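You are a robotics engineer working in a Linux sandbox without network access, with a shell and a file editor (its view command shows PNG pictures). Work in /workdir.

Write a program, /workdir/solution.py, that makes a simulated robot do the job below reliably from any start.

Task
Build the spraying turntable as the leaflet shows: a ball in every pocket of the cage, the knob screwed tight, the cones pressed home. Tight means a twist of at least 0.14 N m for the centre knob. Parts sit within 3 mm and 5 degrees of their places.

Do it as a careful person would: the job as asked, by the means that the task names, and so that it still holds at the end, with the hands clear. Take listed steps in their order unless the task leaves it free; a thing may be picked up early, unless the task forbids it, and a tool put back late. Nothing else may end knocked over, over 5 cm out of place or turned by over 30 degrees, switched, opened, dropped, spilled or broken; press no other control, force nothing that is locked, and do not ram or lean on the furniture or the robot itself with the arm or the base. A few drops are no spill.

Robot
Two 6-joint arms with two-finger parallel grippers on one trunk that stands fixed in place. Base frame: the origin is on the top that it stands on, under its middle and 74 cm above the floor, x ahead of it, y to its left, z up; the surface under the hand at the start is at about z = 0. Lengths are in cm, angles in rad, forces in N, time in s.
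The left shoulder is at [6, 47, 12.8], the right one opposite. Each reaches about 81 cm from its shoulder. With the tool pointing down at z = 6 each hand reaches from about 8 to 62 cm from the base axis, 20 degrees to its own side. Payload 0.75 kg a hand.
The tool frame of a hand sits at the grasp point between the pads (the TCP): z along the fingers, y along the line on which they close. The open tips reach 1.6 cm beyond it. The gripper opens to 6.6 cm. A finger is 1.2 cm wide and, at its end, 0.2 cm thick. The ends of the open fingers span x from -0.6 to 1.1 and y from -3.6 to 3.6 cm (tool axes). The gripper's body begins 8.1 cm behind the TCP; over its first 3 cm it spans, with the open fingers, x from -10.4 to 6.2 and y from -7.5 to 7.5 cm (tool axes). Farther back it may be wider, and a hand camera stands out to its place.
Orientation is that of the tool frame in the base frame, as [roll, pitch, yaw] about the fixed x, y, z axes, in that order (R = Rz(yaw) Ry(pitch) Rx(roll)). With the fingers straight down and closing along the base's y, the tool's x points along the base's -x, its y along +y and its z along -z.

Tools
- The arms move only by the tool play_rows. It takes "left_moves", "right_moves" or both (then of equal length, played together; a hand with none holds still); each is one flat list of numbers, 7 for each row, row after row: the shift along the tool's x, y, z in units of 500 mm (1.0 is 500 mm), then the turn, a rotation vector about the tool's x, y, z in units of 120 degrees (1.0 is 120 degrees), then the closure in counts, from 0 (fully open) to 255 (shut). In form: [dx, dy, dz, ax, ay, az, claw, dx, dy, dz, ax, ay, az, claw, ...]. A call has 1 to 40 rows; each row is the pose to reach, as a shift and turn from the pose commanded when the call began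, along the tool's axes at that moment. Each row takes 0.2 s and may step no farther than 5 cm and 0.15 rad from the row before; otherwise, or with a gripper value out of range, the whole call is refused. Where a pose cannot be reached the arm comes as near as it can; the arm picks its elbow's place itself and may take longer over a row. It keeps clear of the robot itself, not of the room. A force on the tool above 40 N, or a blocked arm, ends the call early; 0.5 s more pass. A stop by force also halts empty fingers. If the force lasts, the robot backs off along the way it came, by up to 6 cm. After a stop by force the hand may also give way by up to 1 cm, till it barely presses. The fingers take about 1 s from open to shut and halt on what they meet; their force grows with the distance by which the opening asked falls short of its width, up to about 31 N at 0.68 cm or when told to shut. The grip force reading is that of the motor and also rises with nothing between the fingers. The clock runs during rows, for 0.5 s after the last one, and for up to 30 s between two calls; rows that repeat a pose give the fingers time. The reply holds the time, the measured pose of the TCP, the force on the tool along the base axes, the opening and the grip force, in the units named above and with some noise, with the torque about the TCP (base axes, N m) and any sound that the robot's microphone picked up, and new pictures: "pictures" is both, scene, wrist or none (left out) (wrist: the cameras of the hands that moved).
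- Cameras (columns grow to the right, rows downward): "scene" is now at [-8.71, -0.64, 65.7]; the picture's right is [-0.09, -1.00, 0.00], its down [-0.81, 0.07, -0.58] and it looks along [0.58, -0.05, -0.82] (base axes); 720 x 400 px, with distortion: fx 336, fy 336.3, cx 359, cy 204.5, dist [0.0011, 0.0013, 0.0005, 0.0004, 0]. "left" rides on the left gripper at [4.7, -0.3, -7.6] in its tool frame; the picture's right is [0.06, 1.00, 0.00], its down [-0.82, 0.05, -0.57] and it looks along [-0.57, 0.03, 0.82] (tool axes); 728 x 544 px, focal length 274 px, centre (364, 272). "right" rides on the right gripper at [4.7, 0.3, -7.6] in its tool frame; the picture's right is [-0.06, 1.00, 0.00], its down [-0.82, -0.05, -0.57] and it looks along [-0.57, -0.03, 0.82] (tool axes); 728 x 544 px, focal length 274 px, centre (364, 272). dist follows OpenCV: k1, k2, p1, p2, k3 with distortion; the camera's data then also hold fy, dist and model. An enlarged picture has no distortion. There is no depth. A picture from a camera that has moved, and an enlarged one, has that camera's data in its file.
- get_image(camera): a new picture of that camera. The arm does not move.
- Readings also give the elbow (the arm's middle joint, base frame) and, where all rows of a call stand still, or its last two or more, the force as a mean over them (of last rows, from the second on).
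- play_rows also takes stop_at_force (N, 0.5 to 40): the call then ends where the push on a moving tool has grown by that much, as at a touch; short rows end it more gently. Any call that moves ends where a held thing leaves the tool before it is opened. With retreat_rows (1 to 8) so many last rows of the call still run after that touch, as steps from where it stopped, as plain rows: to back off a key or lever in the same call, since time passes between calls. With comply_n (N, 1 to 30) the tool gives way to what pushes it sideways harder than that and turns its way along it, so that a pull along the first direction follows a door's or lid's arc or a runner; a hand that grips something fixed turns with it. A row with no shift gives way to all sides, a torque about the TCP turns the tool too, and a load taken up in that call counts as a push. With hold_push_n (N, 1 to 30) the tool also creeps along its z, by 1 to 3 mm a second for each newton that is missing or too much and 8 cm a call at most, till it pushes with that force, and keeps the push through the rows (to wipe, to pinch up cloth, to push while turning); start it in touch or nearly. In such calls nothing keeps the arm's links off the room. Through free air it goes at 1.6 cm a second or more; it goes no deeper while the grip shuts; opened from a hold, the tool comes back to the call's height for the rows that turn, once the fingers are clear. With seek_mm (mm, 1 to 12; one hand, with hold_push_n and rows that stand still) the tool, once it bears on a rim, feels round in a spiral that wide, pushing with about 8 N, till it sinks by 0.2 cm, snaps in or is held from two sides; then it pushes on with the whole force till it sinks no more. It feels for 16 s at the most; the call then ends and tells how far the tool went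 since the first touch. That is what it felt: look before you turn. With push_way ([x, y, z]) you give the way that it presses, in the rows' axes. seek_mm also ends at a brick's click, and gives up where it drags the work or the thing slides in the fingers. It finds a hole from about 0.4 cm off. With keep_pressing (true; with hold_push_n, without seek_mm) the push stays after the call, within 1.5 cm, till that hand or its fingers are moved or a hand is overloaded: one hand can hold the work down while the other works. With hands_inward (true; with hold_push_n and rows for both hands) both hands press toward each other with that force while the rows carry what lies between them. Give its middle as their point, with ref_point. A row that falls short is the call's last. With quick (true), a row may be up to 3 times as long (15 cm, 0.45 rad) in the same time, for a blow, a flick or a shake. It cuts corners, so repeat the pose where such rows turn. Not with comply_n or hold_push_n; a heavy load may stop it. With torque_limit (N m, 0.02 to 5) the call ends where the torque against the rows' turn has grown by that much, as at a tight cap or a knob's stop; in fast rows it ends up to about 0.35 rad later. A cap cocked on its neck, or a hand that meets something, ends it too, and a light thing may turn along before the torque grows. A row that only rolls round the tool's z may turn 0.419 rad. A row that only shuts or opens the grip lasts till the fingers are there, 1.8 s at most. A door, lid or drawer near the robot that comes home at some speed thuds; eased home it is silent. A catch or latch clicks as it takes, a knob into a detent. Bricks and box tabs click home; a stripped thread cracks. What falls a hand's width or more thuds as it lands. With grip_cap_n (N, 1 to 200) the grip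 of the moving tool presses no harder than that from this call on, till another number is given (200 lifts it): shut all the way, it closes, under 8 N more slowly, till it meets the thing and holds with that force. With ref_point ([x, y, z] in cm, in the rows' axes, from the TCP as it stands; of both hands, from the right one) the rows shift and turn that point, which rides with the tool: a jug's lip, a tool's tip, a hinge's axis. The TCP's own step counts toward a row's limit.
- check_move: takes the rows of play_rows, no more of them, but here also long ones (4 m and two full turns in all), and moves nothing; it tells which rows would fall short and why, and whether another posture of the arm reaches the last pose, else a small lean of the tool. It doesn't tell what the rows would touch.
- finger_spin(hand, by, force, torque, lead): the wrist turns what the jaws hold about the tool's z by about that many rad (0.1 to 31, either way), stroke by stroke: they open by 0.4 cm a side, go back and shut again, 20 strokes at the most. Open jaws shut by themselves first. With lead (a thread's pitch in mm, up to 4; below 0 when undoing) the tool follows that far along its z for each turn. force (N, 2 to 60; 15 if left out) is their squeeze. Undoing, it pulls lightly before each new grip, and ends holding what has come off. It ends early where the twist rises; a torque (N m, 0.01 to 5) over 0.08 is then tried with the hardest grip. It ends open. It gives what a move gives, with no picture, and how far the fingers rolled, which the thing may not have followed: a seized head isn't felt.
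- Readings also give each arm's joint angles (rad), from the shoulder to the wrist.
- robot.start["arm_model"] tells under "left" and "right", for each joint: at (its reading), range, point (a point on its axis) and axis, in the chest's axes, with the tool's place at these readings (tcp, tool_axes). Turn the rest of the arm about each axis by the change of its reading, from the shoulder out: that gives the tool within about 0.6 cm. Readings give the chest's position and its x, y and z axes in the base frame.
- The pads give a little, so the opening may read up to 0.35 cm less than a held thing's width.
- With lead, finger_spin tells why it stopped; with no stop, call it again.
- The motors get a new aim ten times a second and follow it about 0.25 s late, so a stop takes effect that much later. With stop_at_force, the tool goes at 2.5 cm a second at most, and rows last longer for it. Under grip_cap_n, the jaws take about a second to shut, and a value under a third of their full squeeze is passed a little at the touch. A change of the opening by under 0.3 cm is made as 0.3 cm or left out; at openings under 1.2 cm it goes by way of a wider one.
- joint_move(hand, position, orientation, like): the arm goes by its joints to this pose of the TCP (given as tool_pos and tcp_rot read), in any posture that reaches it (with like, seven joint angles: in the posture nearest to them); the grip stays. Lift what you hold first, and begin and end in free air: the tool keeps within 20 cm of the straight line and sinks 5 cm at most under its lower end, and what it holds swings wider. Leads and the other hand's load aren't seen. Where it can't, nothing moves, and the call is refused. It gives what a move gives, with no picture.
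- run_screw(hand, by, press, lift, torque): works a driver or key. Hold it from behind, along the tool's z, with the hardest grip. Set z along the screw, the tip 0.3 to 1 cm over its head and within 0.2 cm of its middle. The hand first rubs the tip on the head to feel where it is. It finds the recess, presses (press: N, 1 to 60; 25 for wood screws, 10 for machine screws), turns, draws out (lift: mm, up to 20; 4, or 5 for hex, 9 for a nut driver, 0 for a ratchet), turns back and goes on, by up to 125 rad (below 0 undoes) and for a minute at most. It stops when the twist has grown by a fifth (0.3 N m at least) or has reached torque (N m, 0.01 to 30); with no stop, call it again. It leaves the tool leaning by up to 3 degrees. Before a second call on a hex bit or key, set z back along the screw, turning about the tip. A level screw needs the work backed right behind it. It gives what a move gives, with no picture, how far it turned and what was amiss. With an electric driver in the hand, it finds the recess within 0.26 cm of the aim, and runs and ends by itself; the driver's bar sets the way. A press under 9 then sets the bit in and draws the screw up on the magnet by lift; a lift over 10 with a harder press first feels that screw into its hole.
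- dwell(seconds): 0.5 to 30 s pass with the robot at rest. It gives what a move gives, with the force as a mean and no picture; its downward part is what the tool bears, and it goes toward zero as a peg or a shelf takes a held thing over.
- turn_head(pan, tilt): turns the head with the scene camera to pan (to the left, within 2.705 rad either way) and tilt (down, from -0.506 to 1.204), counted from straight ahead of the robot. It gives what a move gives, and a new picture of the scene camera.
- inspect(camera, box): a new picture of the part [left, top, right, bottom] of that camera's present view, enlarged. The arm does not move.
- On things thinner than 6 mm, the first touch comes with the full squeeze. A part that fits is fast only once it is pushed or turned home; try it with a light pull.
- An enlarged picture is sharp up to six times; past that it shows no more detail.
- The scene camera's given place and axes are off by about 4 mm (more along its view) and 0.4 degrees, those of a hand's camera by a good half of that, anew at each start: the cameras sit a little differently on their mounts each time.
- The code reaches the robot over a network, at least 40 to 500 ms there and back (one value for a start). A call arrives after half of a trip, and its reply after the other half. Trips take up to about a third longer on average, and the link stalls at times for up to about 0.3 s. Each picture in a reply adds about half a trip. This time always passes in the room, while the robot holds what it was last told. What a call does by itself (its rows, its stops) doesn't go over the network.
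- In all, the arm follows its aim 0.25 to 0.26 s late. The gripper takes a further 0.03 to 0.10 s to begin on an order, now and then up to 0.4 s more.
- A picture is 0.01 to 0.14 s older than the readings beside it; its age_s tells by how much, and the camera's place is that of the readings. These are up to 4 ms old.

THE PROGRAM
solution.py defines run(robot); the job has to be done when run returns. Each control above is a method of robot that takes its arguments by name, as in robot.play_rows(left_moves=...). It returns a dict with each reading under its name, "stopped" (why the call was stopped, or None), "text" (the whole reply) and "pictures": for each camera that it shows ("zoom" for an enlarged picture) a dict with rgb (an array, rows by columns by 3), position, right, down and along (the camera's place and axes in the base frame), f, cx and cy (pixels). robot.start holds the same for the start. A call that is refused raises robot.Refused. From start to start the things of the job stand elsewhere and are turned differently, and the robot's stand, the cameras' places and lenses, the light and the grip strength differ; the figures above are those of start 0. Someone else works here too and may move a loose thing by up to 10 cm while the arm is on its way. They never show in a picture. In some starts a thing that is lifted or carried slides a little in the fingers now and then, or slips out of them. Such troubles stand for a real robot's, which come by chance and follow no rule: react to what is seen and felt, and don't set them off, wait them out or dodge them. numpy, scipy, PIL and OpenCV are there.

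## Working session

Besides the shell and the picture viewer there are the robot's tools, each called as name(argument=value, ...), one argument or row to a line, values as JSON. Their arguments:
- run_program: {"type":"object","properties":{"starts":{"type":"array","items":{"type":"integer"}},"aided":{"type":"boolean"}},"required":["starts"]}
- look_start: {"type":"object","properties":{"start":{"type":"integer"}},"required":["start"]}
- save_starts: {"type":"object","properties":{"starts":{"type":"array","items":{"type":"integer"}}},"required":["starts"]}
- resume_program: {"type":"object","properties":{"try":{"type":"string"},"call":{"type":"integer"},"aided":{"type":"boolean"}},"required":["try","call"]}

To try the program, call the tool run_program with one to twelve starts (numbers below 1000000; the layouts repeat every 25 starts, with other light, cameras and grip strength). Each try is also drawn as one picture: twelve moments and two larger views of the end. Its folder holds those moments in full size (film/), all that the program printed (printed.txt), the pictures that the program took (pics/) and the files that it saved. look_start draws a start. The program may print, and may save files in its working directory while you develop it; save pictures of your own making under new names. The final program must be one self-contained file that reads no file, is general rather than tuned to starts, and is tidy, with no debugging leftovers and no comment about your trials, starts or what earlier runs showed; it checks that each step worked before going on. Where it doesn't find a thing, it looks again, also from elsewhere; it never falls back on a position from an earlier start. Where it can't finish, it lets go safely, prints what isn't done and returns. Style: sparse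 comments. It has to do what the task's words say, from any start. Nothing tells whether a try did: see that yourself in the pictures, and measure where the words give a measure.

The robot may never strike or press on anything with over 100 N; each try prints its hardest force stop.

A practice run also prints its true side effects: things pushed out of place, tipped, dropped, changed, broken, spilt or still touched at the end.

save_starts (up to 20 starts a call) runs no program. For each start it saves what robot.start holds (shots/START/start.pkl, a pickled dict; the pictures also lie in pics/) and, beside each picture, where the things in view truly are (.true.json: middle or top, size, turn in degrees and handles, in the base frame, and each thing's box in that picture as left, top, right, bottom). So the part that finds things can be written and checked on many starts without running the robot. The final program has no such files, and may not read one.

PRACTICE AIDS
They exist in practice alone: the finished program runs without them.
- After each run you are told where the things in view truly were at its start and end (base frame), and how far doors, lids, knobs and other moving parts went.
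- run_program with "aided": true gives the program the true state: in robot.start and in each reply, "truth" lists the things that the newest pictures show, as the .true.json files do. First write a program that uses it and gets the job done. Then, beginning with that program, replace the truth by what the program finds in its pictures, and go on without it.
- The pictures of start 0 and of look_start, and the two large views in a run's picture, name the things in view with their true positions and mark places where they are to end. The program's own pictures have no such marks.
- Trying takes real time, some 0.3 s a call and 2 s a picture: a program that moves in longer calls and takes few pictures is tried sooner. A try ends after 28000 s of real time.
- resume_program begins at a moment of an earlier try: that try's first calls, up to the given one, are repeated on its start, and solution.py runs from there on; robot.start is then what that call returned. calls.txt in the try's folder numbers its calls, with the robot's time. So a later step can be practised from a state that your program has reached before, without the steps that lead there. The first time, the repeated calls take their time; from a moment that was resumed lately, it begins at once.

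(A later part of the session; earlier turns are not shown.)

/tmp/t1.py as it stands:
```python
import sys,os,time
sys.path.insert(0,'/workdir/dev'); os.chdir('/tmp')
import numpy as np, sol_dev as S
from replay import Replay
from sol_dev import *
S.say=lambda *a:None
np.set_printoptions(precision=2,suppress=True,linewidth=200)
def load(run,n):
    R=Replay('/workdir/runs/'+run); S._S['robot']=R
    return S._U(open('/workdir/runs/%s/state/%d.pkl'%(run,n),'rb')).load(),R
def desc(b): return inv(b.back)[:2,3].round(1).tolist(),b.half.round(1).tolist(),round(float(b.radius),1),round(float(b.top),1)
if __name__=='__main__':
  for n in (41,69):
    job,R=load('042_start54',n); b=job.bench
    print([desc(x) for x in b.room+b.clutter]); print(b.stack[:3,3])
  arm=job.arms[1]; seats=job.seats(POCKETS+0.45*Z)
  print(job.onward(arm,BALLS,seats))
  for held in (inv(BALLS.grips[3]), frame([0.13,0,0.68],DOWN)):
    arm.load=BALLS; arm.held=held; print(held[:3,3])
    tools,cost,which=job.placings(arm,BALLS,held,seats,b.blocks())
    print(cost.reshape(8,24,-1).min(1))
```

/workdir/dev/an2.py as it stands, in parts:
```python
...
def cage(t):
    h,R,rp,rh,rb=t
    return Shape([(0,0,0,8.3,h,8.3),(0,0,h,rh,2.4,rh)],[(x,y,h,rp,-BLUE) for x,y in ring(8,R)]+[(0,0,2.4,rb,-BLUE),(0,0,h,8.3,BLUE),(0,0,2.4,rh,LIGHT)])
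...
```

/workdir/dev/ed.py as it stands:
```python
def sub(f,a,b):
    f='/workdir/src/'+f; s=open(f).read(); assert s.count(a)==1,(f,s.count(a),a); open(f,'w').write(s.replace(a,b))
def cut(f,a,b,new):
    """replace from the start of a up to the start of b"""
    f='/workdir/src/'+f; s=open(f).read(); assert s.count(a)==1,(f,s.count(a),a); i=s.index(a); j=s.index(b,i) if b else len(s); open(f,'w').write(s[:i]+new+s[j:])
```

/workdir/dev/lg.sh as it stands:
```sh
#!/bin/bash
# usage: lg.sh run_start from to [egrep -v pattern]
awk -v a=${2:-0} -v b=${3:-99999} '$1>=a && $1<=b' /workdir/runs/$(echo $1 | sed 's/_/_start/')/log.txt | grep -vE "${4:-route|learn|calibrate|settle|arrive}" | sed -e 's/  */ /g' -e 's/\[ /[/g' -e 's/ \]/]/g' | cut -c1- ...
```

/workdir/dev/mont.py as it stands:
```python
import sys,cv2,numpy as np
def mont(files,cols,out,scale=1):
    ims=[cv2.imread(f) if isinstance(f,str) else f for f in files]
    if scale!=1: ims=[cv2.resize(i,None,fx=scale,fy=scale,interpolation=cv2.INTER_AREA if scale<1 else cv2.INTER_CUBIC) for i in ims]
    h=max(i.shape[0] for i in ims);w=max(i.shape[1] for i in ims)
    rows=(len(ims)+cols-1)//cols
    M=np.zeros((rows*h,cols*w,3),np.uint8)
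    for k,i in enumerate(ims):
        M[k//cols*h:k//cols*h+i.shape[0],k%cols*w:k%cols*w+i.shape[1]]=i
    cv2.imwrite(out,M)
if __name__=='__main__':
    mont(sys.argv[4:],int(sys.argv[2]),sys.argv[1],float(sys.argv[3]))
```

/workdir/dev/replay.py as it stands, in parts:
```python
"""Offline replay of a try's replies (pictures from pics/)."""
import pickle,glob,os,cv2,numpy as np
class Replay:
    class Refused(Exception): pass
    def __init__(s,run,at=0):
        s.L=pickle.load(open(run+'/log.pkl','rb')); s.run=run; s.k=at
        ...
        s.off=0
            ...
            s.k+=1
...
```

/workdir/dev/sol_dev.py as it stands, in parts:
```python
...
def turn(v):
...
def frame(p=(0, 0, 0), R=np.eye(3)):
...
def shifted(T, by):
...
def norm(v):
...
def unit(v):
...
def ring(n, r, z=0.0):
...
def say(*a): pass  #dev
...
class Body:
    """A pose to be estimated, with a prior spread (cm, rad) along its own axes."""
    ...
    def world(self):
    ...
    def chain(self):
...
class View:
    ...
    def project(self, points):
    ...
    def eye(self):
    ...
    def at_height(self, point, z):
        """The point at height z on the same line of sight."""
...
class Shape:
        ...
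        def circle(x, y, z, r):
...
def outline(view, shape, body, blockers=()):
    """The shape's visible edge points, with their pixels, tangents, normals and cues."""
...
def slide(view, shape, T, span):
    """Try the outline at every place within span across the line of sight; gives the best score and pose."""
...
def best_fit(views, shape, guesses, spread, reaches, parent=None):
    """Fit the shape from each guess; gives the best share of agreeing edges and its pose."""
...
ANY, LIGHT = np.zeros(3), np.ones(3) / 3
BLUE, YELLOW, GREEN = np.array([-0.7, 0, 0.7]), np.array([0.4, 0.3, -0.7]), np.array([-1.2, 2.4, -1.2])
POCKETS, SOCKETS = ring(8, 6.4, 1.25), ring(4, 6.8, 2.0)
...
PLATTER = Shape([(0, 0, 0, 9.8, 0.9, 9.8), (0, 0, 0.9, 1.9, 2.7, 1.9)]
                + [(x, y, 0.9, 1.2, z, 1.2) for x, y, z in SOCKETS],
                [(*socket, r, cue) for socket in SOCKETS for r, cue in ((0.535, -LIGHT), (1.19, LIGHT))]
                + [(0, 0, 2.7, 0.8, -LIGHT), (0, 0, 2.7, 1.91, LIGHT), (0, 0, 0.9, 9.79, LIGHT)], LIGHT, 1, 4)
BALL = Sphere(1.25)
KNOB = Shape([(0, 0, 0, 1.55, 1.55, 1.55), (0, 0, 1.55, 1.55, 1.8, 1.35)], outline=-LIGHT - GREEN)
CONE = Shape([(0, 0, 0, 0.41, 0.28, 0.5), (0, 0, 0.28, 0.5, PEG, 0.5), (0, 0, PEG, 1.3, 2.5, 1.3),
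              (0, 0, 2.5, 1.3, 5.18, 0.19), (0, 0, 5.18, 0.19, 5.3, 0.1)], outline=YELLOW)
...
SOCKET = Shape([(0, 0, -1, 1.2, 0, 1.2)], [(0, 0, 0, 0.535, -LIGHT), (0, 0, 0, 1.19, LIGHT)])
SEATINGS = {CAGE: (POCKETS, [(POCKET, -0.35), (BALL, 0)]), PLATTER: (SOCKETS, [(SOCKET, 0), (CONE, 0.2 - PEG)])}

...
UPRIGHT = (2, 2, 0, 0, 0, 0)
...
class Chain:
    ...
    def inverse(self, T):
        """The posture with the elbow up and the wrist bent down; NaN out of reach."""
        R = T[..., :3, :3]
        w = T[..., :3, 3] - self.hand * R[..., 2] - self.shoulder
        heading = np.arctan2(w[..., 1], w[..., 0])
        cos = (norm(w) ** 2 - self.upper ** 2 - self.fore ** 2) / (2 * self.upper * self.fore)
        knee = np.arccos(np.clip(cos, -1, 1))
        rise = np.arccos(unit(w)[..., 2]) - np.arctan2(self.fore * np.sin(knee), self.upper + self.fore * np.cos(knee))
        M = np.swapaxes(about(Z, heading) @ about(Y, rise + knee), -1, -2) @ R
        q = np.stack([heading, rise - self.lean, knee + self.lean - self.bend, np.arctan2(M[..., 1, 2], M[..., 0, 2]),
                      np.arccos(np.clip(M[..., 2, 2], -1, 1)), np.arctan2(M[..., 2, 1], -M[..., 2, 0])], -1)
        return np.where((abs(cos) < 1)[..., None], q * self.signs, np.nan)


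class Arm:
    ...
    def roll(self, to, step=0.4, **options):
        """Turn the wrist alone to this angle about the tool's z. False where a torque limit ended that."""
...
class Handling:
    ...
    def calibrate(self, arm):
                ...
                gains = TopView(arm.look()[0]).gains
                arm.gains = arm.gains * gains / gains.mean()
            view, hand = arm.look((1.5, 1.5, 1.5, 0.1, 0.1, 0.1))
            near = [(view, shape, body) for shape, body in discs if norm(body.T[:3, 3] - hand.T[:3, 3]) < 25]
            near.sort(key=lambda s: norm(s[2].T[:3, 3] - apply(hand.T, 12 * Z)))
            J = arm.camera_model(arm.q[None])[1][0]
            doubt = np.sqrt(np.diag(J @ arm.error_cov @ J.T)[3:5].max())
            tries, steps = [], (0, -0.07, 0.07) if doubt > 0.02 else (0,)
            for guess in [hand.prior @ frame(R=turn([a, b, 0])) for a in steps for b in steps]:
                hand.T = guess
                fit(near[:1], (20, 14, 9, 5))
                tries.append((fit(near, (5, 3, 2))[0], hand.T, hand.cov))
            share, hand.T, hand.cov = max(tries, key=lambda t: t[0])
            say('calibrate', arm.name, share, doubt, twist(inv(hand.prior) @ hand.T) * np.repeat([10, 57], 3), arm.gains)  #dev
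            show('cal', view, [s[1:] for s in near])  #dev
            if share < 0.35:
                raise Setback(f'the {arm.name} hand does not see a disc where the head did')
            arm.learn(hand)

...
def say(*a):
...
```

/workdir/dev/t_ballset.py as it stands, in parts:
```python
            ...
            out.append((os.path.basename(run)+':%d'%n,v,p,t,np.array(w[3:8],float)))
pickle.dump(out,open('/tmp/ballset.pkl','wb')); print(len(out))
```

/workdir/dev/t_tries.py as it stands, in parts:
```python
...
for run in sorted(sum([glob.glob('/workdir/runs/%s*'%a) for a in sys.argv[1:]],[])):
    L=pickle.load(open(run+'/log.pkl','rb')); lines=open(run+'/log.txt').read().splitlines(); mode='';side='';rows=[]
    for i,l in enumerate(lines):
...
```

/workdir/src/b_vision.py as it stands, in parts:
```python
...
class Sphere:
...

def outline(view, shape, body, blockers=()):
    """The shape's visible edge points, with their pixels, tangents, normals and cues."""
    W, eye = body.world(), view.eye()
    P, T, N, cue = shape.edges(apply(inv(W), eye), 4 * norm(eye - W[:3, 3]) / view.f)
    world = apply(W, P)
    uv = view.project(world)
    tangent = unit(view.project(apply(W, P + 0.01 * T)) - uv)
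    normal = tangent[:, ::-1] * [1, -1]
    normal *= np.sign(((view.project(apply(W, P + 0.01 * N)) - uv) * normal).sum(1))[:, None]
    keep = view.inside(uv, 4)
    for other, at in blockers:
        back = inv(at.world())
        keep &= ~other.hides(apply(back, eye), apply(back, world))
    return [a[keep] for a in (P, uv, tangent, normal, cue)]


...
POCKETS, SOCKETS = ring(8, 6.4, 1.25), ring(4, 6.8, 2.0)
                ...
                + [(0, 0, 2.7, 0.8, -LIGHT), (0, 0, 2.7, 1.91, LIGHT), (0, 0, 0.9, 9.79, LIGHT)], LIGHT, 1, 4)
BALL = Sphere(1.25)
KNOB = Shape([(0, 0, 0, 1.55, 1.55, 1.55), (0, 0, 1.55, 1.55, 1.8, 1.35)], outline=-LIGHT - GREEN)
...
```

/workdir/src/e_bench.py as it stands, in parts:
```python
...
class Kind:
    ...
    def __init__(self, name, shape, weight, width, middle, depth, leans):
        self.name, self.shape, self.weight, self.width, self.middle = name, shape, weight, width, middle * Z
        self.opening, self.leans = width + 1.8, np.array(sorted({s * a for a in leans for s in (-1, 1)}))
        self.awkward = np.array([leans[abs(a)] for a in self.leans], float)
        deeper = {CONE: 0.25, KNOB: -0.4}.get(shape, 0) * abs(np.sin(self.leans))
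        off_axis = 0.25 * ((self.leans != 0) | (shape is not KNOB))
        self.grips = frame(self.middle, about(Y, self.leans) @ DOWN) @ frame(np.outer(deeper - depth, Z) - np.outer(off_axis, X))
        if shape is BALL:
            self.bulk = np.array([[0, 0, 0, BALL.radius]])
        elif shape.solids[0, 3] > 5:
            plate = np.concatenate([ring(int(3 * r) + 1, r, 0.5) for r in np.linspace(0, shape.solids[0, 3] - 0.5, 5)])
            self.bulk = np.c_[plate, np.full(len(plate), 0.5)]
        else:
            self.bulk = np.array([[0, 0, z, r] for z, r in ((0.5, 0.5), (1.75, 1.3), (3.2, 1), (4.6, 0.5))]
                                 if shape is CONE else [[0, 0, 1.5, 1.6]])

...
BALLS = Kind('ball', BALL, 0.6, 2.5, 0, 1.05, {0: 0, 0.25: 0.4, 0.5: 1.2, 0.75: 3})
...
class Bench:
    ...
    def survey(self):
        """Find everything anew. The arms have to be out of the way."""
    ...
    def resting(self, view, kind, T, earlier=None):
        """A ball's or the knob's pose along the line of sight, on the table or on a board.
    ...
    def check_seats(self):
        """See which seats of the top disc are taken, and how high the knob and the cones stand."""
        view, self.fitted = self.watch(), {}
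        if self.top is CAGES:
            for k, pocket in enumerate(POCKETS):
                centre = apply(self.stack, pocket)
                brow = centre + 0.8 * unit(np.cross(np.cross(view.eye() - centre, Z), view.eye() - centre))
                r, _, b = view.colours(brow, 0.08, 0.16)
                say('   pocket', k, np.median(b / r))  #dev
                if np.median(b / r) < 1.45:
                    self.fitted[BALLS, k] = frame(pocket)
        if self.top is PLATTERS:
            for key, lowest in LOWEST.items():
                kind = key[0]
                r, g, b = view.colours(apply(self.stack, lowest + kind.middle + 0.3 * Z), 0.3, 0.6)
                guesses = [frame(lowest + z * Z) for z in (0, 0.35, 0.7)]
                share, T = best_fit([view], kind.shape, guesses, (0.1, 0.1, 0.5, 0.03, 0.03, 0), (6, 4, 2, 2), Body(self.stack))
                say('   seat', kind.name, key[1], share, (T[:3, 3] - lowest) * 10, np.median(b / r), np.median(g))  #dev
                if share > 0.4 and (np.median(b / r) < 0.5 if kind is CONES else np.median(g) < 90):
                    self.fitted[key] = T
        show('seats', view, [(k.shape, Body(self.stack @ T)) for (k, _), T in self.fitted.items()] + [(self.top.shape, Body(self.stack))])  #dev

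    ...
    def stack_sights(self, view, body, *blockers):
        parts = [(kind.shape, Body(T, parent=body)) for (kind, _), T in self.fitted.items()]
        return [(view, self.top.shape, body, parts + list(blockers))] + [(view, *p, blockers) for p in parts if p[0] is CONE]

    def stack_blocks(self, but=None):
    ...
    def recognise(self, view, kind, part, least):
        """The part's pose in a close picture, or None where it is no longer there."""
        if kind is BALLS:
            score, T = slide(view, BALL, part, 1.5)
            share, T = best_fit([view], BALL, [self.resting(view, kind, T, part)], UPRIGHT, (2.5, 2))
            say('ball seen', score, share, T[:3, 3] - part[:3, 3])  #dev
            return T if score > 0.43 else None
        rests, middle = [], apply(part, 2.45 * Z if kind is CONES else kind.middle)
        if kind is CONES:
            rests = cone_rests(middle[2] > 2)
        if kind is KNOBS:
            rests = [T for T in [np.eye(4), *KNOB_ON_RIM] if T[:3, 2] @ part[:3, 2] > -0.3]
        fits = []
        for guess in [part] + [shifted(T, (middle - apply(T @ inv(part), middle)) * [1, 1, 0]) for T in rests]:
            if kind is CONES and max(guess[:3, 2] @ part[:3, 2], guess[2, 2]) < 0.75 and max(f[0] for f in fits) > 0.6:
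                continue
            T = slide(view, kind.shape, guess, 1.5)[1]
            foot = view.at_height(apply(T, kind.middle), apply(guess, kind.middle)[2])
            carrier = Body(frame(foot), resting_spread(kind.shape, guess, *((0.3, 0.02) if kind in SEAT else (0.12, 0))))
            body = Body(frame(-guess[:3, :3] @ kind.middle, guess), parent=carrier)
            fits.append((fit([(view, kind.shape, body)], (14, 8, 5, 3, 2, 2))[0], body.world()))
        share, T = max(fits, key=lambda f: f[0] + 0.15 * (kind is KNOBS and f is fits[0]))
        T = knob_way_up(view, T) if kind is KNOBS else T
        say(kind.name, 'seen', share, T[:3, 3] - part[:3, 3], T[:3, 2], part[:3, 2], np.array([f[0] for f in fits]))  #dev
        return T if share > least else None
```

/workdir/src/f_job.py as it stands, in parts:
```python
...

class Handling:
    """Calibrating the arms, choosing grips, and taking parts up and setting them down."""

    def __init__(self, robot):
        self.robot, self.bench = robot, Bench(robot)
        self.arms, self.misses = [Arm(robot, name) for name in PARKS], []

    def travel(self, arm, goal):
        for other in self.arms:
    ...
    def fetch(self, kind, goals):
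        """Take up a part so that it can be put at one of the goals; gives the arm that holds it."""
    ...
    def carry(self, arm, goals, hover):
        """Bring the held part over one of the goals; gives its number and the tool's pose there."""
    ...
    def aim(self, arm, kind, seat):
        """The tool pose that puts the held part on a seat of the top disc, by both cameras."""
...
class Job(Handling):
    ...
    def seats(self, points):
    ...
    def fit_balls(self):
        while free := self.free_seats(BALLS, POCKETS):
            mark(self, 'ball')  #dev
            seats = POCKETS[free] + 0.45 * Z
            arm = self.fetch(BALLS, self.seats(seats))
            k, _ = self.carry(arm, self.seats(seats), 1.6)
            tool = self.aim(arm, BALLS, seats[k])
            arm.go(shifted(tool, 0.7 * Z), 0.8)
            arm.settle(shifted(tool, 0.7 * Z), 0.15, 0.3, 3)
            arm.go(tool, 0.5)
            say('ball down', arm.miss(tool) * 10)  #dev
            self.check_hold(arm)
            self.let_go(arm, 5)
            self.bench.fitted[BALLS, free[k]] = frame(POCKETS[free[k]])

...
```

View /workdir/m1.png

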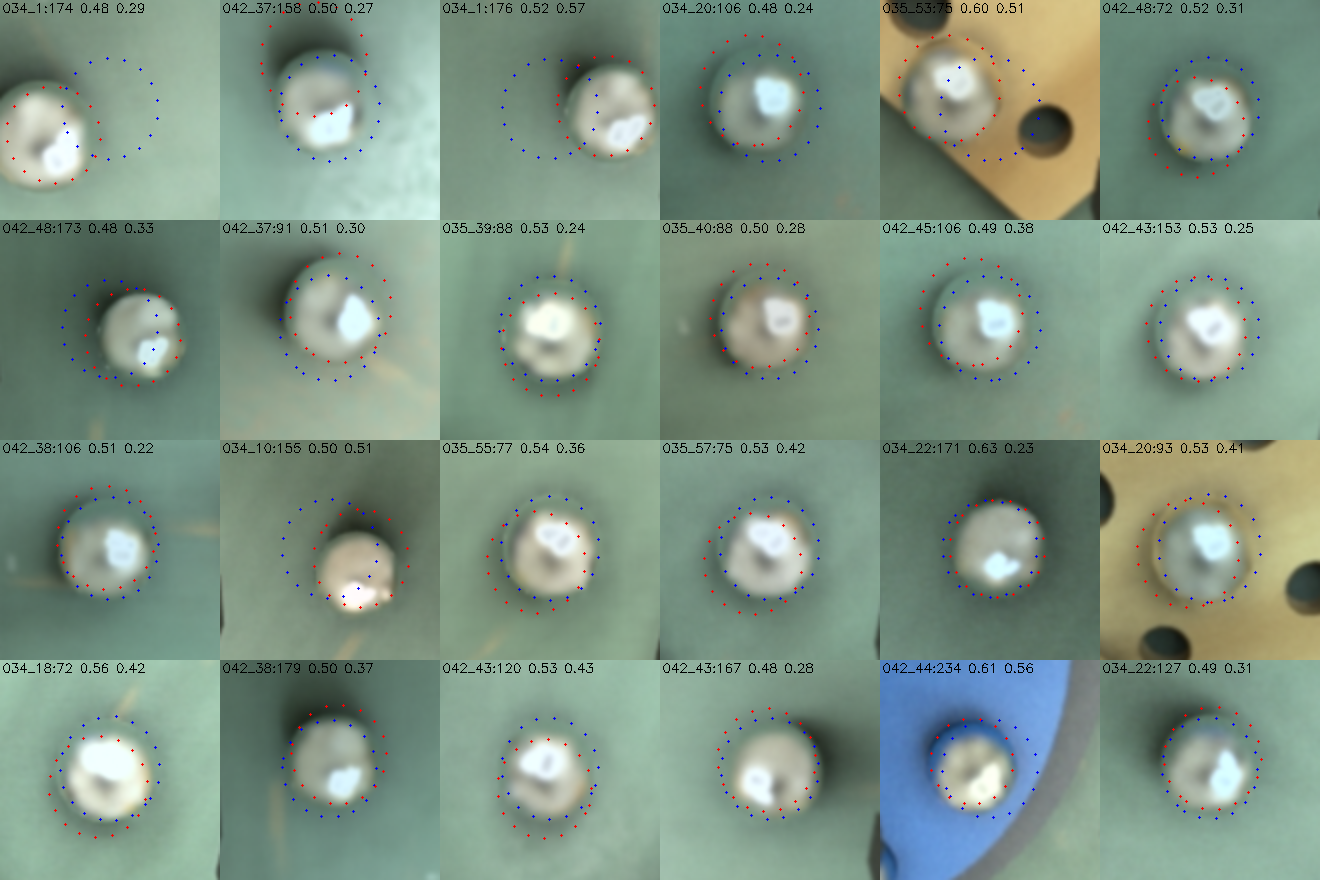

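```bash
cd /workdir; cat > /tmp/t3.py <<'E'
import sys,pickle
sys.path.insert(0,'/tmp')
from t1 import *
D=pickle.load(open('/tmp/ballset.pkl','rb'))
D=[d for d in D if d[4][0]>0.43 and abs(d[4][4])<0.2]
for d in D: d[1].rgb=d[1].rgb.astype(np.float32)
class Gleam(Sphere):
    def __init__(s,dip,cue): s.radius,s.dip,s.cue=1.25,dip,cue
    def edges(s,eye,spacing):
        rays=ring(48,np.cos(s.dip),-np.sin(s.dip)); n=unit(unit(eye)+rays)
        t=unit(np.roll(n,-1,0)-np.roll(n,1,0))
        return s.radius*n,t,np.cross(t,unit(eye)),np.tile(s.cue,(48,1))
def run(G,d):
    n,v,p,t,s=d
    score,T=slide(v,G,frame(p),1.5); T=frame(v.at_height(T[:3,3],p[2]))
    share,T=best_fit([v],G,[T],UPRIGHT,(4,3)); return score,share,T[:3,3]
if __name__=='__main__':
  good=[d for d in D if d[4][1]>0.8][::2]; print(len(D),len(good))
  for name,cue in (('L-G',LIGHT-GREEN),('b',np.array([0,0,1.])),('b-G/2',np.array([0,0,.5])-GREEN/2),('-G',-GREEN)):
    for dip in (0,0.2,0.4):
        G=Gleam(dip,cue); r=[run(G,d) for d in good]; e=np.array([x[2]-d[2]-d[4][2:] for x,d in zip(r,good)])
        away=np.array([unit((d[2]-d[1].eye())*[1,1,0]) for d in good])
        print(name,dip,'score',np.percentile([x[0] for x in r],[0,10,50]),'share %.2f'%np.median([x[1] for x in r]),'err',np.percentile(norm(e),[50,90,100]),'bias %.2f'%np.median((e*away).sum(1)),flush=True)
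E
timeout 550 python3 /tmp/t3.py
```

```text
295 48
L-G 0 score [0.53 0.59 0.69] share 0.58 err [0.09 0.19 0.26] bias -0.02
L-G 0.2 score [0.46 0.49 0.71] share 0.54 err [0.07 0.19 0.68] bias -0.01
L-G 0.4 score [0.45 0.49 0.67] share 0.44 err [0.17 0.28 0.54] bias -0.11
b 0 score [0.53 0.59 0.64] share 0.62 err [0.09 0.18 0.26] bias -0.02
b 0.2 score [0.46 0.55 0.61] share 0.49 err [0.09 0.18 0.34] bias -0.01
b 0.4 score [0.4  0.5  0.56] share 0.52 err [0.26 0.29 0.53] bias -0.24
b-G/2 0 score [0.46 0.49 0.54] share 0.65 err [0.1  0.18 0.26] bias -0.04
b-G/2 0.2 score [0.43 0.46 0.55] share 0.52 err [0.06 0.13 0.25] bias -0.01
b-G/2 0.4 score [0.36 0.39 0.5 ] share 0.40 err [0.13 0.23 0.28] bias -0.04
-G 0 score [0.22 0.25 0.35] share 0.46 err [0.15 0.32 1.3 ] bias -0.06
-G 0.2 score [0.21 0.27 0.43] share 0.58 err [0.06 0.19 1.08] bias -0.01
-G 0.4 score [0.21 0.26 0.44] share 0.52 err [0.07 0.82 1.75] bias 0.02
```

```bash
cd /workdir; cat > /tmp/t4.py <<'E'
from t3 import *
G=Gleam(0.1,np.array([0,0,.7])-GREEN/2)
r=[run(G,d) for d in D]
print(np.percentile([x[0] for x in r],[0,1,10,50]), np.percentile([norm(x[2]-d[2]) for x,d in zip(r,D)],[50,75,90,95,99]))
# absent: the same pictures 4 cm to the side
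ab=[]
for d in D[::2]:
    p=d[2]+(d[1].body.world()[:3,:3]@[0,-3.5,0])*[1,1,0]
    ab.append((slide(d[1],G,frame(p),1.5)[0],slide(d[1],BALL,frame(p),1.5)[0]))
print('absent',np.percentile(ab,[50,90,97,100],axis=0).T)
ims=[]
for x,d in sorted(zip(r,D),key=lambda a:-norm(a[0][2]-a[1][2]-a[1][4][2:]))[:18]+sorted(zip(r,D),key=lambda a:a[0][0])[:6]:
    n,v,p,t,s=d; u=v.project(x[2][None])[0]; im=cv2.getRectSubPix(v.rgb.astype(np.uint8),(80,80),tuple(u))[...,::-1]; im=cv2.resize(im,None,fx=2.75,fy=2.75)
    for sh,q,c in ((BALL,x[2],(255,0,0)),(G,x[2],(0,255,255)),(BALL,p+s[2:],(0,0,255))):
        for y in outline(v,sh,Body(frame(q)))[1][::2]: cv2.circle(im,tuple(((y-u)*2.75+110).astype(int).tolist()),1,c,-1)
    cv2.putText(im,'%s %.2f %.2f'%(n.replace('start',''),*x[:2]),(2,12),0,0.42,(0,0,0)); ims.append(im)
cv2.imwrite('/workdir/m1.png',np.vstack([np.hstack(ims[i:i+6]) for i in range(0,24,6)]))
E
cd /tmp; timeout 550 python3 /tmp/t4.py
```

```text
[0.45 0.5  0.58 0.62] [0.15 0.22 0.27 0.32 0.95]
absent [[0.17 0.24 0.5  0.65]
 [0.3  0.39 0.51 0.55]]
```

View /workdir/m1.png

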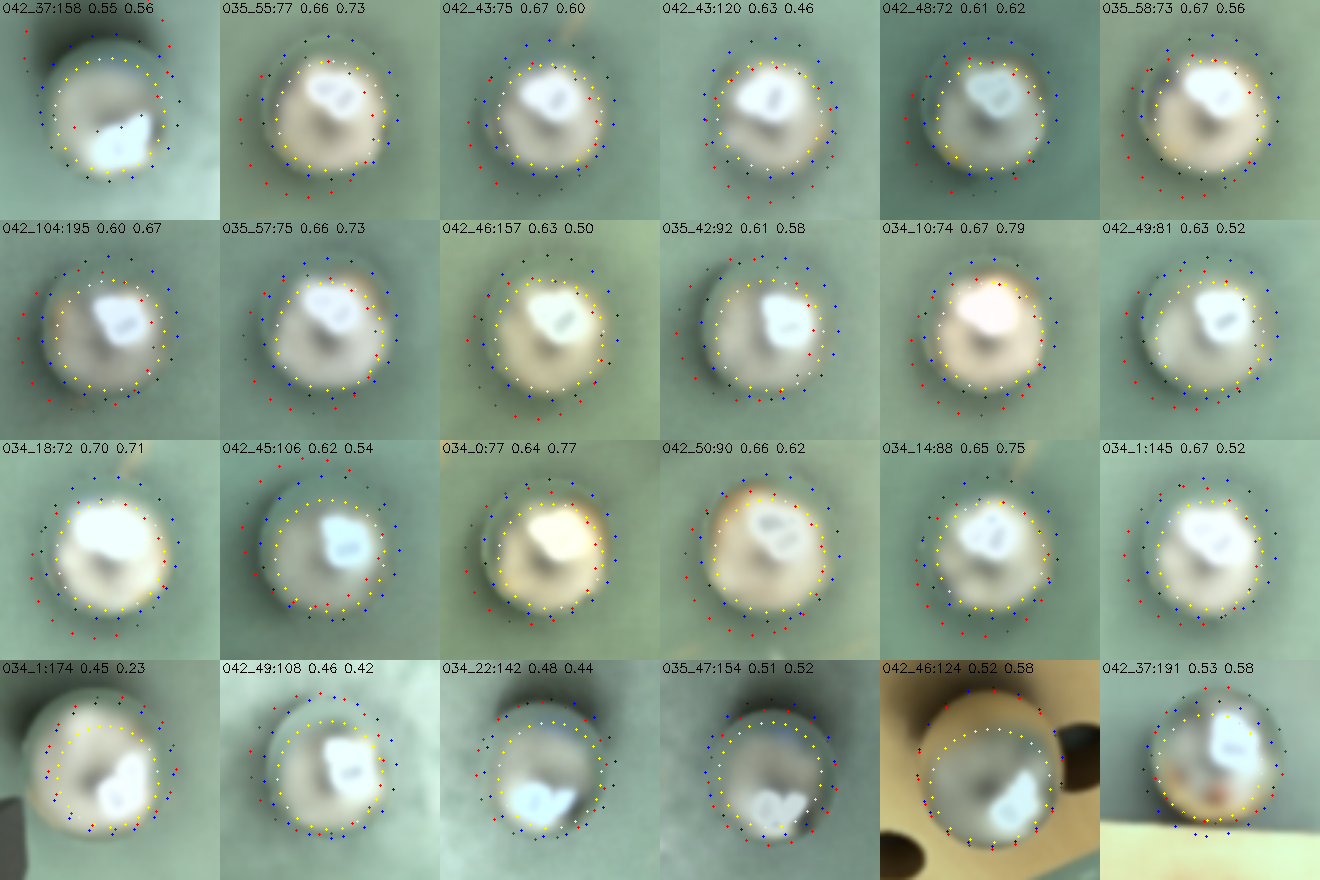

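```bash
cd /workdir; python3 - <<'E' || exit
import sys; sys.path.insert(0,'dev')
from ed import *
sub('b_vision.py','''def outline(view, shape, body, blockers=()):''','''class Gleam(Sphere):
    """The border between the room and the table as a steel ball mirrors them, which shows better than its outline."""

    def edges(self, eye, spacing):
        out = unit(unit(eye) + ring(48, 1, -0.1))
        tangent = unit(np.roll(out, -1, 0) - np.roll(out, 1, 0))
        return self.radius * out, tangent, np.cross(tangent, unit(eye)), np.tile(0.7 * Z - GREEN / 2, (len(out), 1))


def outline(view, shape, body, blockers=()):''')
sub('b_vision.py','BALL = Sphere(1.25)','BALL, GLEAM = Sphere(1.25), Gleam(1.25)')
cut('e_bench.py','''            score, T = slide(view, BALL, part, 1.5)''','''        rests, middle = [], ''','''            sights = {look: slide(view, look, part, 1.5) for look in (GLEAM, BALL)}
            look = GLEAM if sights[GLEAM][0] > sights[BALL][0] - 0.1 else BALL
            score, T = sights[look]
            share, T = best_fit([view], look, [self.resting(view, kind, T, part)], UPRIGHT, (4, 3))
            say('ball seen', score, share, T[:3, 3] - part[:3, 3], look is GLEAM)  #dev
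            return T if score > 0.43 else None
''')
sub('f_job.py','''            seats = POCKETS[free] + 0.45 * Z
            arm = self.fetch(BALLS, self.seats(seats))
            k, _ = self.carry(arm, self.seats(seats), 1.6)
            tool = self.aim(arm, BALLS, seats[k])
''','''            arm = self.fetch(BALLS, self.seats(POCKETS[free] + ball_drop(BALLS.depth)))
            k, _ = self.carry(arm, self.seats(POCKETS[free] + ball_drop(arm.held[2, 3])), 1.6)
            tool = self.aim(arm, BALLS, POCKETS[free[k]])
            tool = shifted(tool, ball_drop(arm.held[2, 3]))
''')
sub('f_job.py','''class Handling:''','''def ball_drop(depth):
    """How far above its seat a ball is let go, for the fingertips to stay off the cage."""
    return (1.5 - min(depth, BALLS.depth)) * Z


class Handling:''')
sub('e_bench.py','''        self.opening, self.leans = width + 1.8, np.array(sorted({s * a for a in leans for s in (-1, 1)}))
''','''        self.depth, self.opening = depth, width + 1.8
        self.leans = np.array(sorted({s * a for a in leans for s in (-1, 1)}))
''')
E
W=220 dev/lg.sh 042_44 186 260 "disc |arrive|learn|route|settle" | cut -c1-200 | head -60; ls runs/042_start44/seen | grep -E "^(02|19|2[0-5])" | tr '\n' ' '
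```

```text
188 grip 2.33 [0.19 -0.02 1.17]
189 carry 0.81 0 [-0.12 -0.21 -0.97]
191 watch 0.61 [0.04 0.01 -0. 0. -0. -0.8]
192 aim [0.47 0.64 0.96] hand [0.45 -0.05 -0.13 0.09 0.04 0.17] stack [0.07 0.13 -0.24 -0.06 0.11 0.09] grip [-0.08 -0.05 0.37 0. -0. 0.]
194 ball down [-0.86 0.96 -2.6]
196 ===== round clock 304.70 real 397.53
206 watch 0.58 [-0.1 -0.06 0. 0. 0. -2.45]
206 pocket 0 0.87914014
206 pocket 1 0.89204
206 pocket 2 0.91470873
206 pocket 3 0.98130584
206 pocket 4 1.7249253
206 pocket 5 1.0194478
206 pocket 6 0.92798287
206 pocket 7 0.9317789
206 survey [33.09 -1.59 1.4] {'platter': array([[20.98, -28.66, 0.]]), 'ball': array([], dtype=float64), 'knob': array([[48.44, 5.08, 0.]]), 'cone': array([[40.64, -27.93, 1.3], [46.2 , -43.82, 1.3], 
206 ===== a ball in every pocket clock 311.90 real 414.92
206 ===== ball clock 311.90 real 414.92
213 plan ball 1.60 right [29.2 4.01 3.55] lean 0.00 False
215 ball seen 0.612266 0.62 [0.82 0.1 -2.3]
215 relay 352.85 352.68
215 SETBACK no hand can get at the ball 
215 ===== round clock 325.40 real 427.93
225 watch 0.56 [-0.07 -0.01 0. 0. 0. -2.29]
225 pocket 0 0.8779434
225 pocket 1 0.89499736
225 pocket 2 0.91155505
225 pocket 3 0.9547945
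225 pocket 4 1.4728129
225 pocket 5 0.993546
225 pocket 6 0.9276233
225 pocket 7 0.925297
225 survey [33.08 -1.59 1.4] {'platter': array([[20.98, -28.66, 0.]]), 'ball': array([], dtype=float64), 'knob': array([[48.45, 5.08, 0.]]), 'cone': array([[40.63, -27.93, 1.3], [46.2 , -43.82, 1.3], 
225 ===== a ball in every pocket clock 332.90 real 447.34
225 ===== ball clock 332.90 real 447.34
232 plan ball 1.60 right [29.2 4.01 3.55] lean 0.00 False
234 ball seen 0.6074775 0.56 [0.76 0.16 -2.3]
234 relay 352.85 352.68
234 SETBACK no hand can get at the ball 
234 ===== round clock 346.70 real 463.28
244 watch 0.55 [-0.08 -0.03 0. 0. 0. -2.05]
244 pocket 0 0.8789869
244 pocket 1 0.8922471
244 pocket 2 0.90972304
244 pocket 3 0.9366648
244 pocket 4 1.307262
244 pocket 5 0.97805285
244 pocket 6 0.9229861
244 pocket 7 0.92324865
244 survey [33.08 -1.59 1.4] {'platter': array([[20.98, -28.66, 0.]]), 'ball': array([], dtype=float64), 'knob': array([[48.45, 5.08, 0.]]), 'cone': array([[40.62, -27.93, 1.3], [46.2 , -43.82, 1.3], 
244 ===== the platter on the balls clock 354.60 real 494.73
244 plan platter 0.78 right [20.98 -28.66 0.] lean 0.00 False
246 platter seen 0.82 [0.03 0.05 0.01] [-0. 0. 1.] [0. 0. 1.] [0.82]
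249 grip 3.94 [0.26 0. 2.81]
250 carry 0.00 0 [-0. 0. -1.]
253 watch 0.19 [0.1 0.1 0. 0. 0. 18.64]
254 slides [0.58 0.4 0.38 0.59 0.26 0.21 0.11 0.21 0.08 0.21 0.08 0.27]
254 aim [0. 0.77 0.58 0.75] hand [0.08 -0.5 -0.04 0.04 0.11 0.21] stack [0.11 0.12 -0.04 0.02 0. 2.38] grip [0.6 0.33 0.49 -0.37 -0.21 -0.]
255 hover [0.03 -0.72 -4.44]
256 enter 0.55 [0.33 0.14 5.23] [-4.6 -5.5 -0.5]
021_7_cal.jpg 023_8_cal.jpg 025_9_cal.jpg 029_0_cal.jpg 192_7_aim.jpg 192_8_aim.jpg 206_0_survey.jpg 206_9_seats.jpg 213_1_strays.jpg 215_2_take.jpg 225_3_seats.jpg 225_4_survey.jpg 232_5_strays.jpg 234_6_take.jpg 244_7_seats.jpg 244_8_survey.jpg 246_9_take.jpg 254_0_aim.jpg 254_1_aim.jpg 
```

```bash
cd /workdir; d=runs/042_start44/seen; python3 dev/mont.py m1.png 2 0.9 $d/192_8_aim.jpg $d/206_9_seats.jpg $d/244_7_seats.jpg $d/029_0_cal.jpg; grep -h "pocket" runs/042_start*/log.txt runs/035_start*/log.txt | awk '{print int($4*5)/5}' | sort -n | uniq -c | tr '\n' ' '; grep -h -B1 "pocket 0" runs/042_start*/log.txt | grep watch | sed 's/  */ /g' | tr '\n' '|'
```

```text
     28 0     232 0.8       3 1       1 1.2       1 1.4       1 1.6      15 2.4      76 2.6      63 2.8      41 3       7 3.2 74 watch 0.91 [ 0.1 -0.09 0. 0. 0. 0.01]|233 watch 0.67 [ 0.13 -0.08 0. 0. 0. 0.13]|78 watch 0.88 [0.09 0.28 0. 0. 0. 0.02]|199 watch 0.68 [ 0.13 0.35 0. 0. 0. -0.1 ]|76 watch 0.90 [ 0.04 0.22 0. 0. 0. -0.01]|175 watch 0.64 [ 0.02 0.26 0. 0. 0. -0.19]|219 watch 0.62 [-0. 0.12 0. 0. 0. -1.46]|75 watch 0.89 [ 0.15 -0.28 0. 0. 0. -0. ]|201 watch 0.57 [-0.14 0.18 0. 0. 0. 4.33]|73 watch 0.92 [ 0.18 -0.08 0. 0. 0. -0.02]|216 watch 0.64 [-0.33 0.06 0. 0. 0. 1.61]|86 watch 0.89 [ 0.13 0.22 0. 0. 0. -0.01]|206 watch 0.58 [-0.1 -0.06 0. 0. 0. -2.45]|225 watch 0.56 [-0.07 -0.01 0. 0. 0. -2.29]|244 watch 0.55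 [-0.08 -0.03 0. 0. 0. -2.05]|75 watch 0.90 [ 0.18 -0.2 0. 0. 0. -0. ]|200 watch 0.67 [-0.09 0.25 0. 0. 0. -0.5 ]|69 watch 0.92 [-0.05 0.26 0. 0. 0. 0.01]|218 watch 0.66 [ 0.04 0.43 0. 0. 0. -1.36]|70 watch 0.88 [ 0.14 -0.15 0. 0. 0. -0.02]|196 watch 0.61 [0.06 0.1 0. 0. 0. 0.47]|79 watch 0.88 [ 0.1 -0.3 0. 0. 0. -0.07]|210 watch 0.67 [ 0.06 -0.09 0. 0. 0. 1.74]|75 watch 0.93 [ 0.12 -0.13 0. 0. 0. -0.02]|196 watch 0.68 [ 0.03 -0.04 0. 0. 0. 0.23]|69 watch 0.88 [ 0.02 0.25 0. 0. 0. -0. ]|94 watch 0.89 [0.02 0.24 0. 0. 0. 0. ]|235 watch 0.68 [-0.1 0.09 0. 0. 0. -0.38]|
```

View /workdir/m1.png

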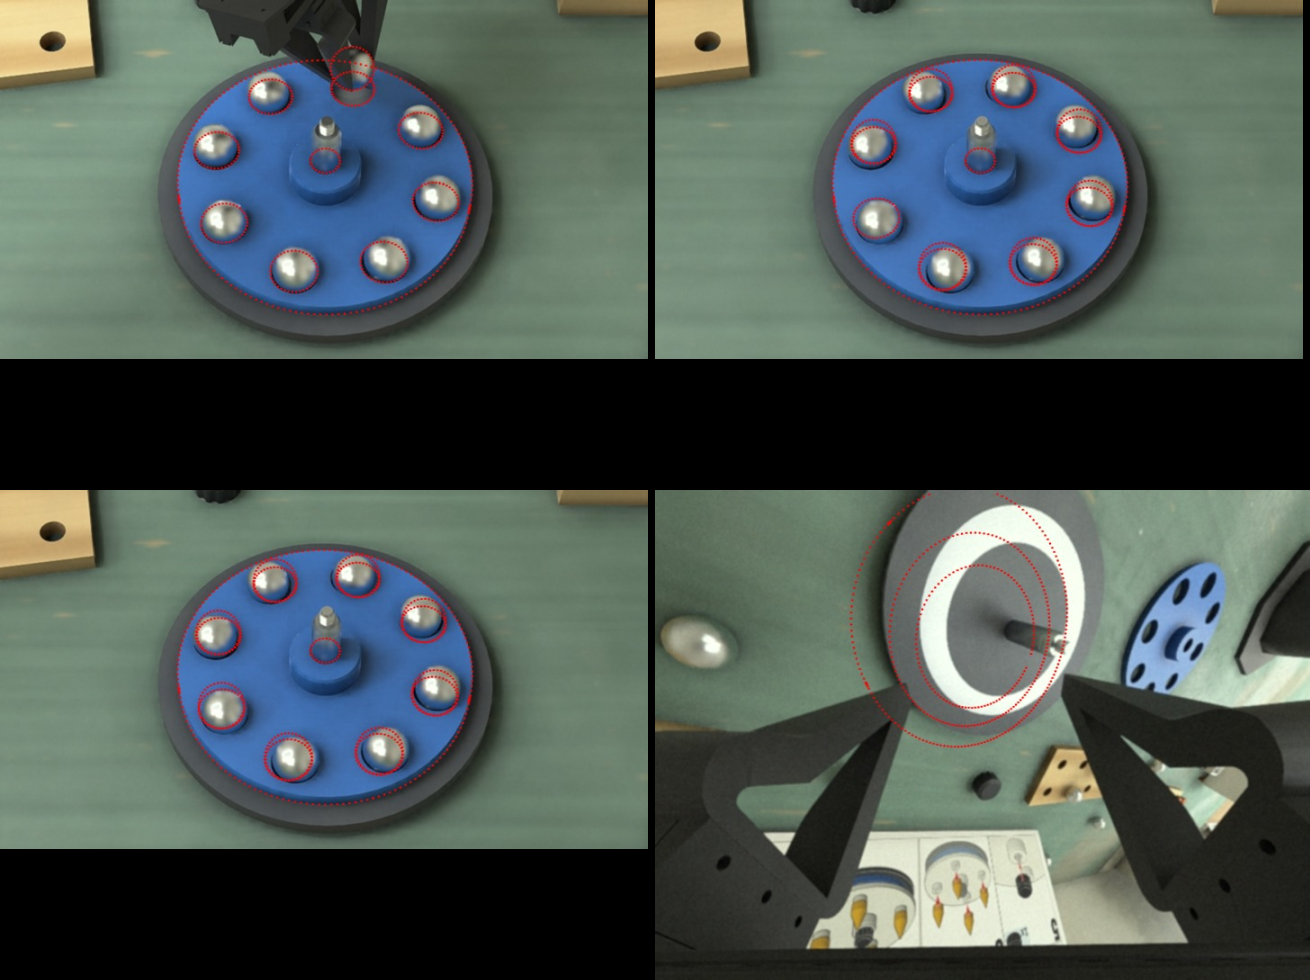

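```bash
cd /workdir; python3 - <<'E' || exit
import sys; sys.path.insert(0,'dev')
from ed import *
cut('b_vision.py','class Gleam(Sphere):','def outline(view','''class Gleam(Sphere):
    """The border between the room and the ground as a steel ball mirrors them, which shows better than its outline."""

    def __init__(self, radius, cue):
        self.radius, self.cue = radius, cue

    def edges(self, eye, spacing):
        out = unit(unit(eye) + ring(48, 1, -0.1))
        tangent = unit(np.roll(out, -1, 0) - np.roll(out, 1, 0))
        return self.radius * out, tangent, np.cross(tangent, unit(eye)), np.tile(self.cue, (len(out), 1))


''')
sub('b_vision.py','BALL, GLEAM = Sphere(1.25), Gleam(1.25)','BALL, GLEAM, GLEAM_IN_CAGE = Sphere(1.25), Gleam(1.25, [0.6, -1.2, 1.3]), Gleam(1.25, -BLUE)')
sub('b_vision.py','(BALL, 0)]), PLATTER: (SOCKETS','(GLEAM_IN_CAGE, 0)]),\n            PLATTER: (SOCKETS')
sub('e_bench.py','''        return [(view, self.top.shape, body, parts + list(blockers))] + [(view, *p, blockers) for p in parts if p[0] is CONE]
''','''        marks = [(view, GLEAM_IN_CAGE if shape is BALL else shape, at, blockers) for shape, at in parts if shape is not KNOB]
        return [(view, self.top.shape, body, parts + list(blockers))] + marks
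''')
sub('e_bench.py','if np.median(b / r) < 1.45:','if np.median(b / r) < 1.9:')
sub('f_job.py','''            for guess in [hand.prior @ frame(R=turn([a, b, 0])) for a in steps for b in steps]:
''','''            shift = (slide(*near[0][:2], near[0][2].T, 4)[1] - near[0][2].T)[:3, 3]
            for guess in [shifted(hand.prior, -shift)] + [hand.prior @ frame(R=turn([a, b, 0])) for a in steps for b in steps]:
''')
sub('f_job.py','''            say('calibrate', arm.name, share, doubt,''','''            say('calibrate', arm.name, share, np.array([t[0] for t in tries]), doubt,''')
E
python3 dev/build.py dev; cp solution.py dev/sol_dev.py; cat > /tmp/t5.py <<'E'
from t1 import *
import glob
def truth(r):
    T=r.get('truth') or []; return T['things'] if isinstance(T,dict) else T
S.show=lambda *a:None
for run in sorted(glob.glob('/workdir/runs/042_*')):
    name=os.path.basename(run); L=[l.split() for l in open(run+'/log.txt')]
    ns=[int(w[0]) for w in L if w[1:3]==['=====','round']]; n=[k for k in ns if k<min(int(w[0]) for w in L if w[1:4]==['=====','the','platter'])][-1]
    if name.endswith('44'): n=196
    job,R=load(name,n); b=job.bench; k=[i for i in range(n,len(R.L)) if R.L[i][0]=='turn_head'][0]; R.k=k-1
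    out=[]; S.say=lambda *a:out.append(a[2]) if a[0]=='   pocket' else None
    b.survey(); t=[x for x in truth(R.L[k][2]) if x['name']=='ball cage']
    print(name,np.array(out),t and '%.1f'%((np.degrees(np.arctan2(b.stack[1,0],b.stack[0,0]))-t[0]['turn']+22.5)%45-22.5))
job,R=load('042_start44',0); print(list(truth(R.start)[0]))
job,R=load('042_start46',245); print(R.L[248][2]['text'][:600], job.arms[1].chain.limits)
E
cd /tmp; python3 /tmp/t5.py
```

```text
Traceback (most recent call last):
  File "/tmp/t5.py", line 13, in <module>
    print(name,np.array(out),t and '%.1f'%((np.degrees(np.arctan2(b.stack[1,0],b.stack[0,0]))-t[0]['turn']+22.5)%45-22.5))
                                                                                              ~~~~^^^^^^^^
KeyError: 'turn'
```

```bash
cd /tmp; sed -i "s/t\[0\]\['turn'\]/t[0].get('yaw',0)/" t5.py; python3 /tmp/t5.py
```

```text
042_start104 [0.92 0.93 0.92 0.94 0.91 0.9  0.9  0.92] -0.2
042_start119 [0.91 0.91 0.92 0.91 0.91 0.91 0.9  0.89] -0.0
042_start37 [0.9  0.92 0.93 0.93 0.92 0.92 0.95 0.92] 0.4
042_start38 [0.9  0.9  0.9  0.91 0.9  0.9  0.9  0.91] 0.5
042_start43 [0.92 0.92 0.91 0.92 0.92 0.9  0.89 0.92] 0.6
042_start44 [0.9  0.91 0.91 0.9  0.91 0.91 0.91 0.9 ] 0.2
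042_start45 [0.9  0.91 0.92 0.9  0.89 0.89 0.89 0.9 ] -0.2
042_start46 [0.89 0.9  0.91 0.91 0.91 0.92 0.9  0.9 ] 0.4
042_start48 [0.91 0.92 0.92 0.91 0.91 0.9  0.91 0.91] -0.3
042_start49 [0.92 0.92 0.9  0.9  0.91 0.91 0.93 0.92] 1.0
042_start50 [0.92 0.94 0.96 0.9  0.9  0.9  0.91 0.91] -0.0
042_start54 [0.9  0.92 0.92 0.92 0.92 0.93 0.91 0.9 ] -0.5
['name', 'centre', 'size', 'yaw', 'tilt', 'foot_top_z']
clock: 384.3
left_tool_pos: [35.49, 50.21, 32.55]
left_tcp_rot: [-3.1, 0.026, -3.117]
left_ft_force: [0.9, -0.4, -0.8]
left_moment: [-0.01, 0.03, -0.02]
left_width: 3.66
left_grasp_force: 0.1
left_joint angles: [-0.14, -0.175, 0.0, 1.436, 0.045, 1.859, -0.101]
left_elbow: [6.7, 47.1, 43.38]
right_tool_pos: [15.17, -34.61, 3.88]
right_tcp_rot: [3.122, -0.078, -2.65]
right_ft_force: [0.6, 0.5, 3.9]
right_moment: [-0.11, 0.19, -0.01]
right_width: 4.92
right_grasp_force: 0.0
right_joint angles: [0.873, -0.414, 0.0, 2.665, 0.058, 0.956, 0.347]
right_elbow: [1.8, -52.1, 42.71]
right hand out of reac [[-3.05  3.05]
 [-1.82  1.22]
 [ 0.03  3.11]
 [-3.05  3.05]
 [-1.83  2.2 ]
 [-3.05  3.05]]
```

```bash
cd /tmp; python3 - <<'E'
from t1 import *
job,R=load('042_start46',245); print(R.L[248][2]['text'][580:])
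import glob,pickle
for run in sorted(glob.glob('/workdir/runs/0[34]*')):
    try: L=pickle.load(open(run+'/log.pkl','rb'))
    except Exception: continue
    for i,(n,k,r) in enumerate(L):
        if 'out of reach' in r.get('text',''):
            s='left' if 'left_moves' in k else 'right'; print(run[-12:],i,r[s+'_tool_pos'],r[s+'_joint angles'],r['text'][r['text'].index('out of reach'):][:150].replace('\n',' '))
E
W=200 /workdir/dev/lg.sh 042_46 248 266 "disc |arrive|learn|settle|seat|survey"
```

```text
ght hand out of reach, approached as far as the arm can: row 5 (row 5: the arm would meet the robot's body; short by 0.8 cm and 0.0 rad)
right joints allow a turn about the tool's z of: [0.0, -1.047]
chest position: [-0.0, 0.0, 12.8]
chest axes: [[1.0, 0.0, 0.0], [0.0, 1.0, 0.0], [0.0, 0.0, 1.0]]
head pan, tilt: [-0.002, 0.949]
/042_start46 248 [15.17, -34.61, 3.88] [0.873, -0.414, 0.0, 2.665, 0.058, 0.956, 0.347] out of reach, approached as far as the arm can: row 5 (row 5: the arm would meet the robot's body; short by 0.8 cm and 0.0 rad) right joints allow a t
248 SETBACK the right arm out of reach 
248 ===== round clock 384.30 real 484.28
249 route right [36. -45. 34.] 0.00 [0.05 -0.09 1.29 0.06 2. 0.05]
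259 watch 0.86 [0.07 -0.13 0. 0. 0. 0.]
259 ===== the knob screwed tight clock 391.70 real 497.15
259 plan knob 4.77 right [15.17 -34.27 0.] lean 0.00 False
259 route right [15.17 -34.27 7.5] 0.00 [0.87 -0.52 2.59 0.06 1.13 -0.44]
261 hole 0.96 0.99183595
261 knob seen 0.91 [0.08 -0.06 0.06] [0. 0. 1.] [0. 0. 1.] [0.91 0.91 0.36 0.36 0.35 0.37 0.24 0.26 0.26 0.29 0.42 0.37 0.26 0.32]
264 grip 3.04 [-0.09 -0.02 1.86]
265 carry 0.00 0 [-0. -0. -1.]
265 route right [31.92 -21.46 11.21] 0.14 [0.74 0.12 1.82 0.06 1.27 0.05]
```

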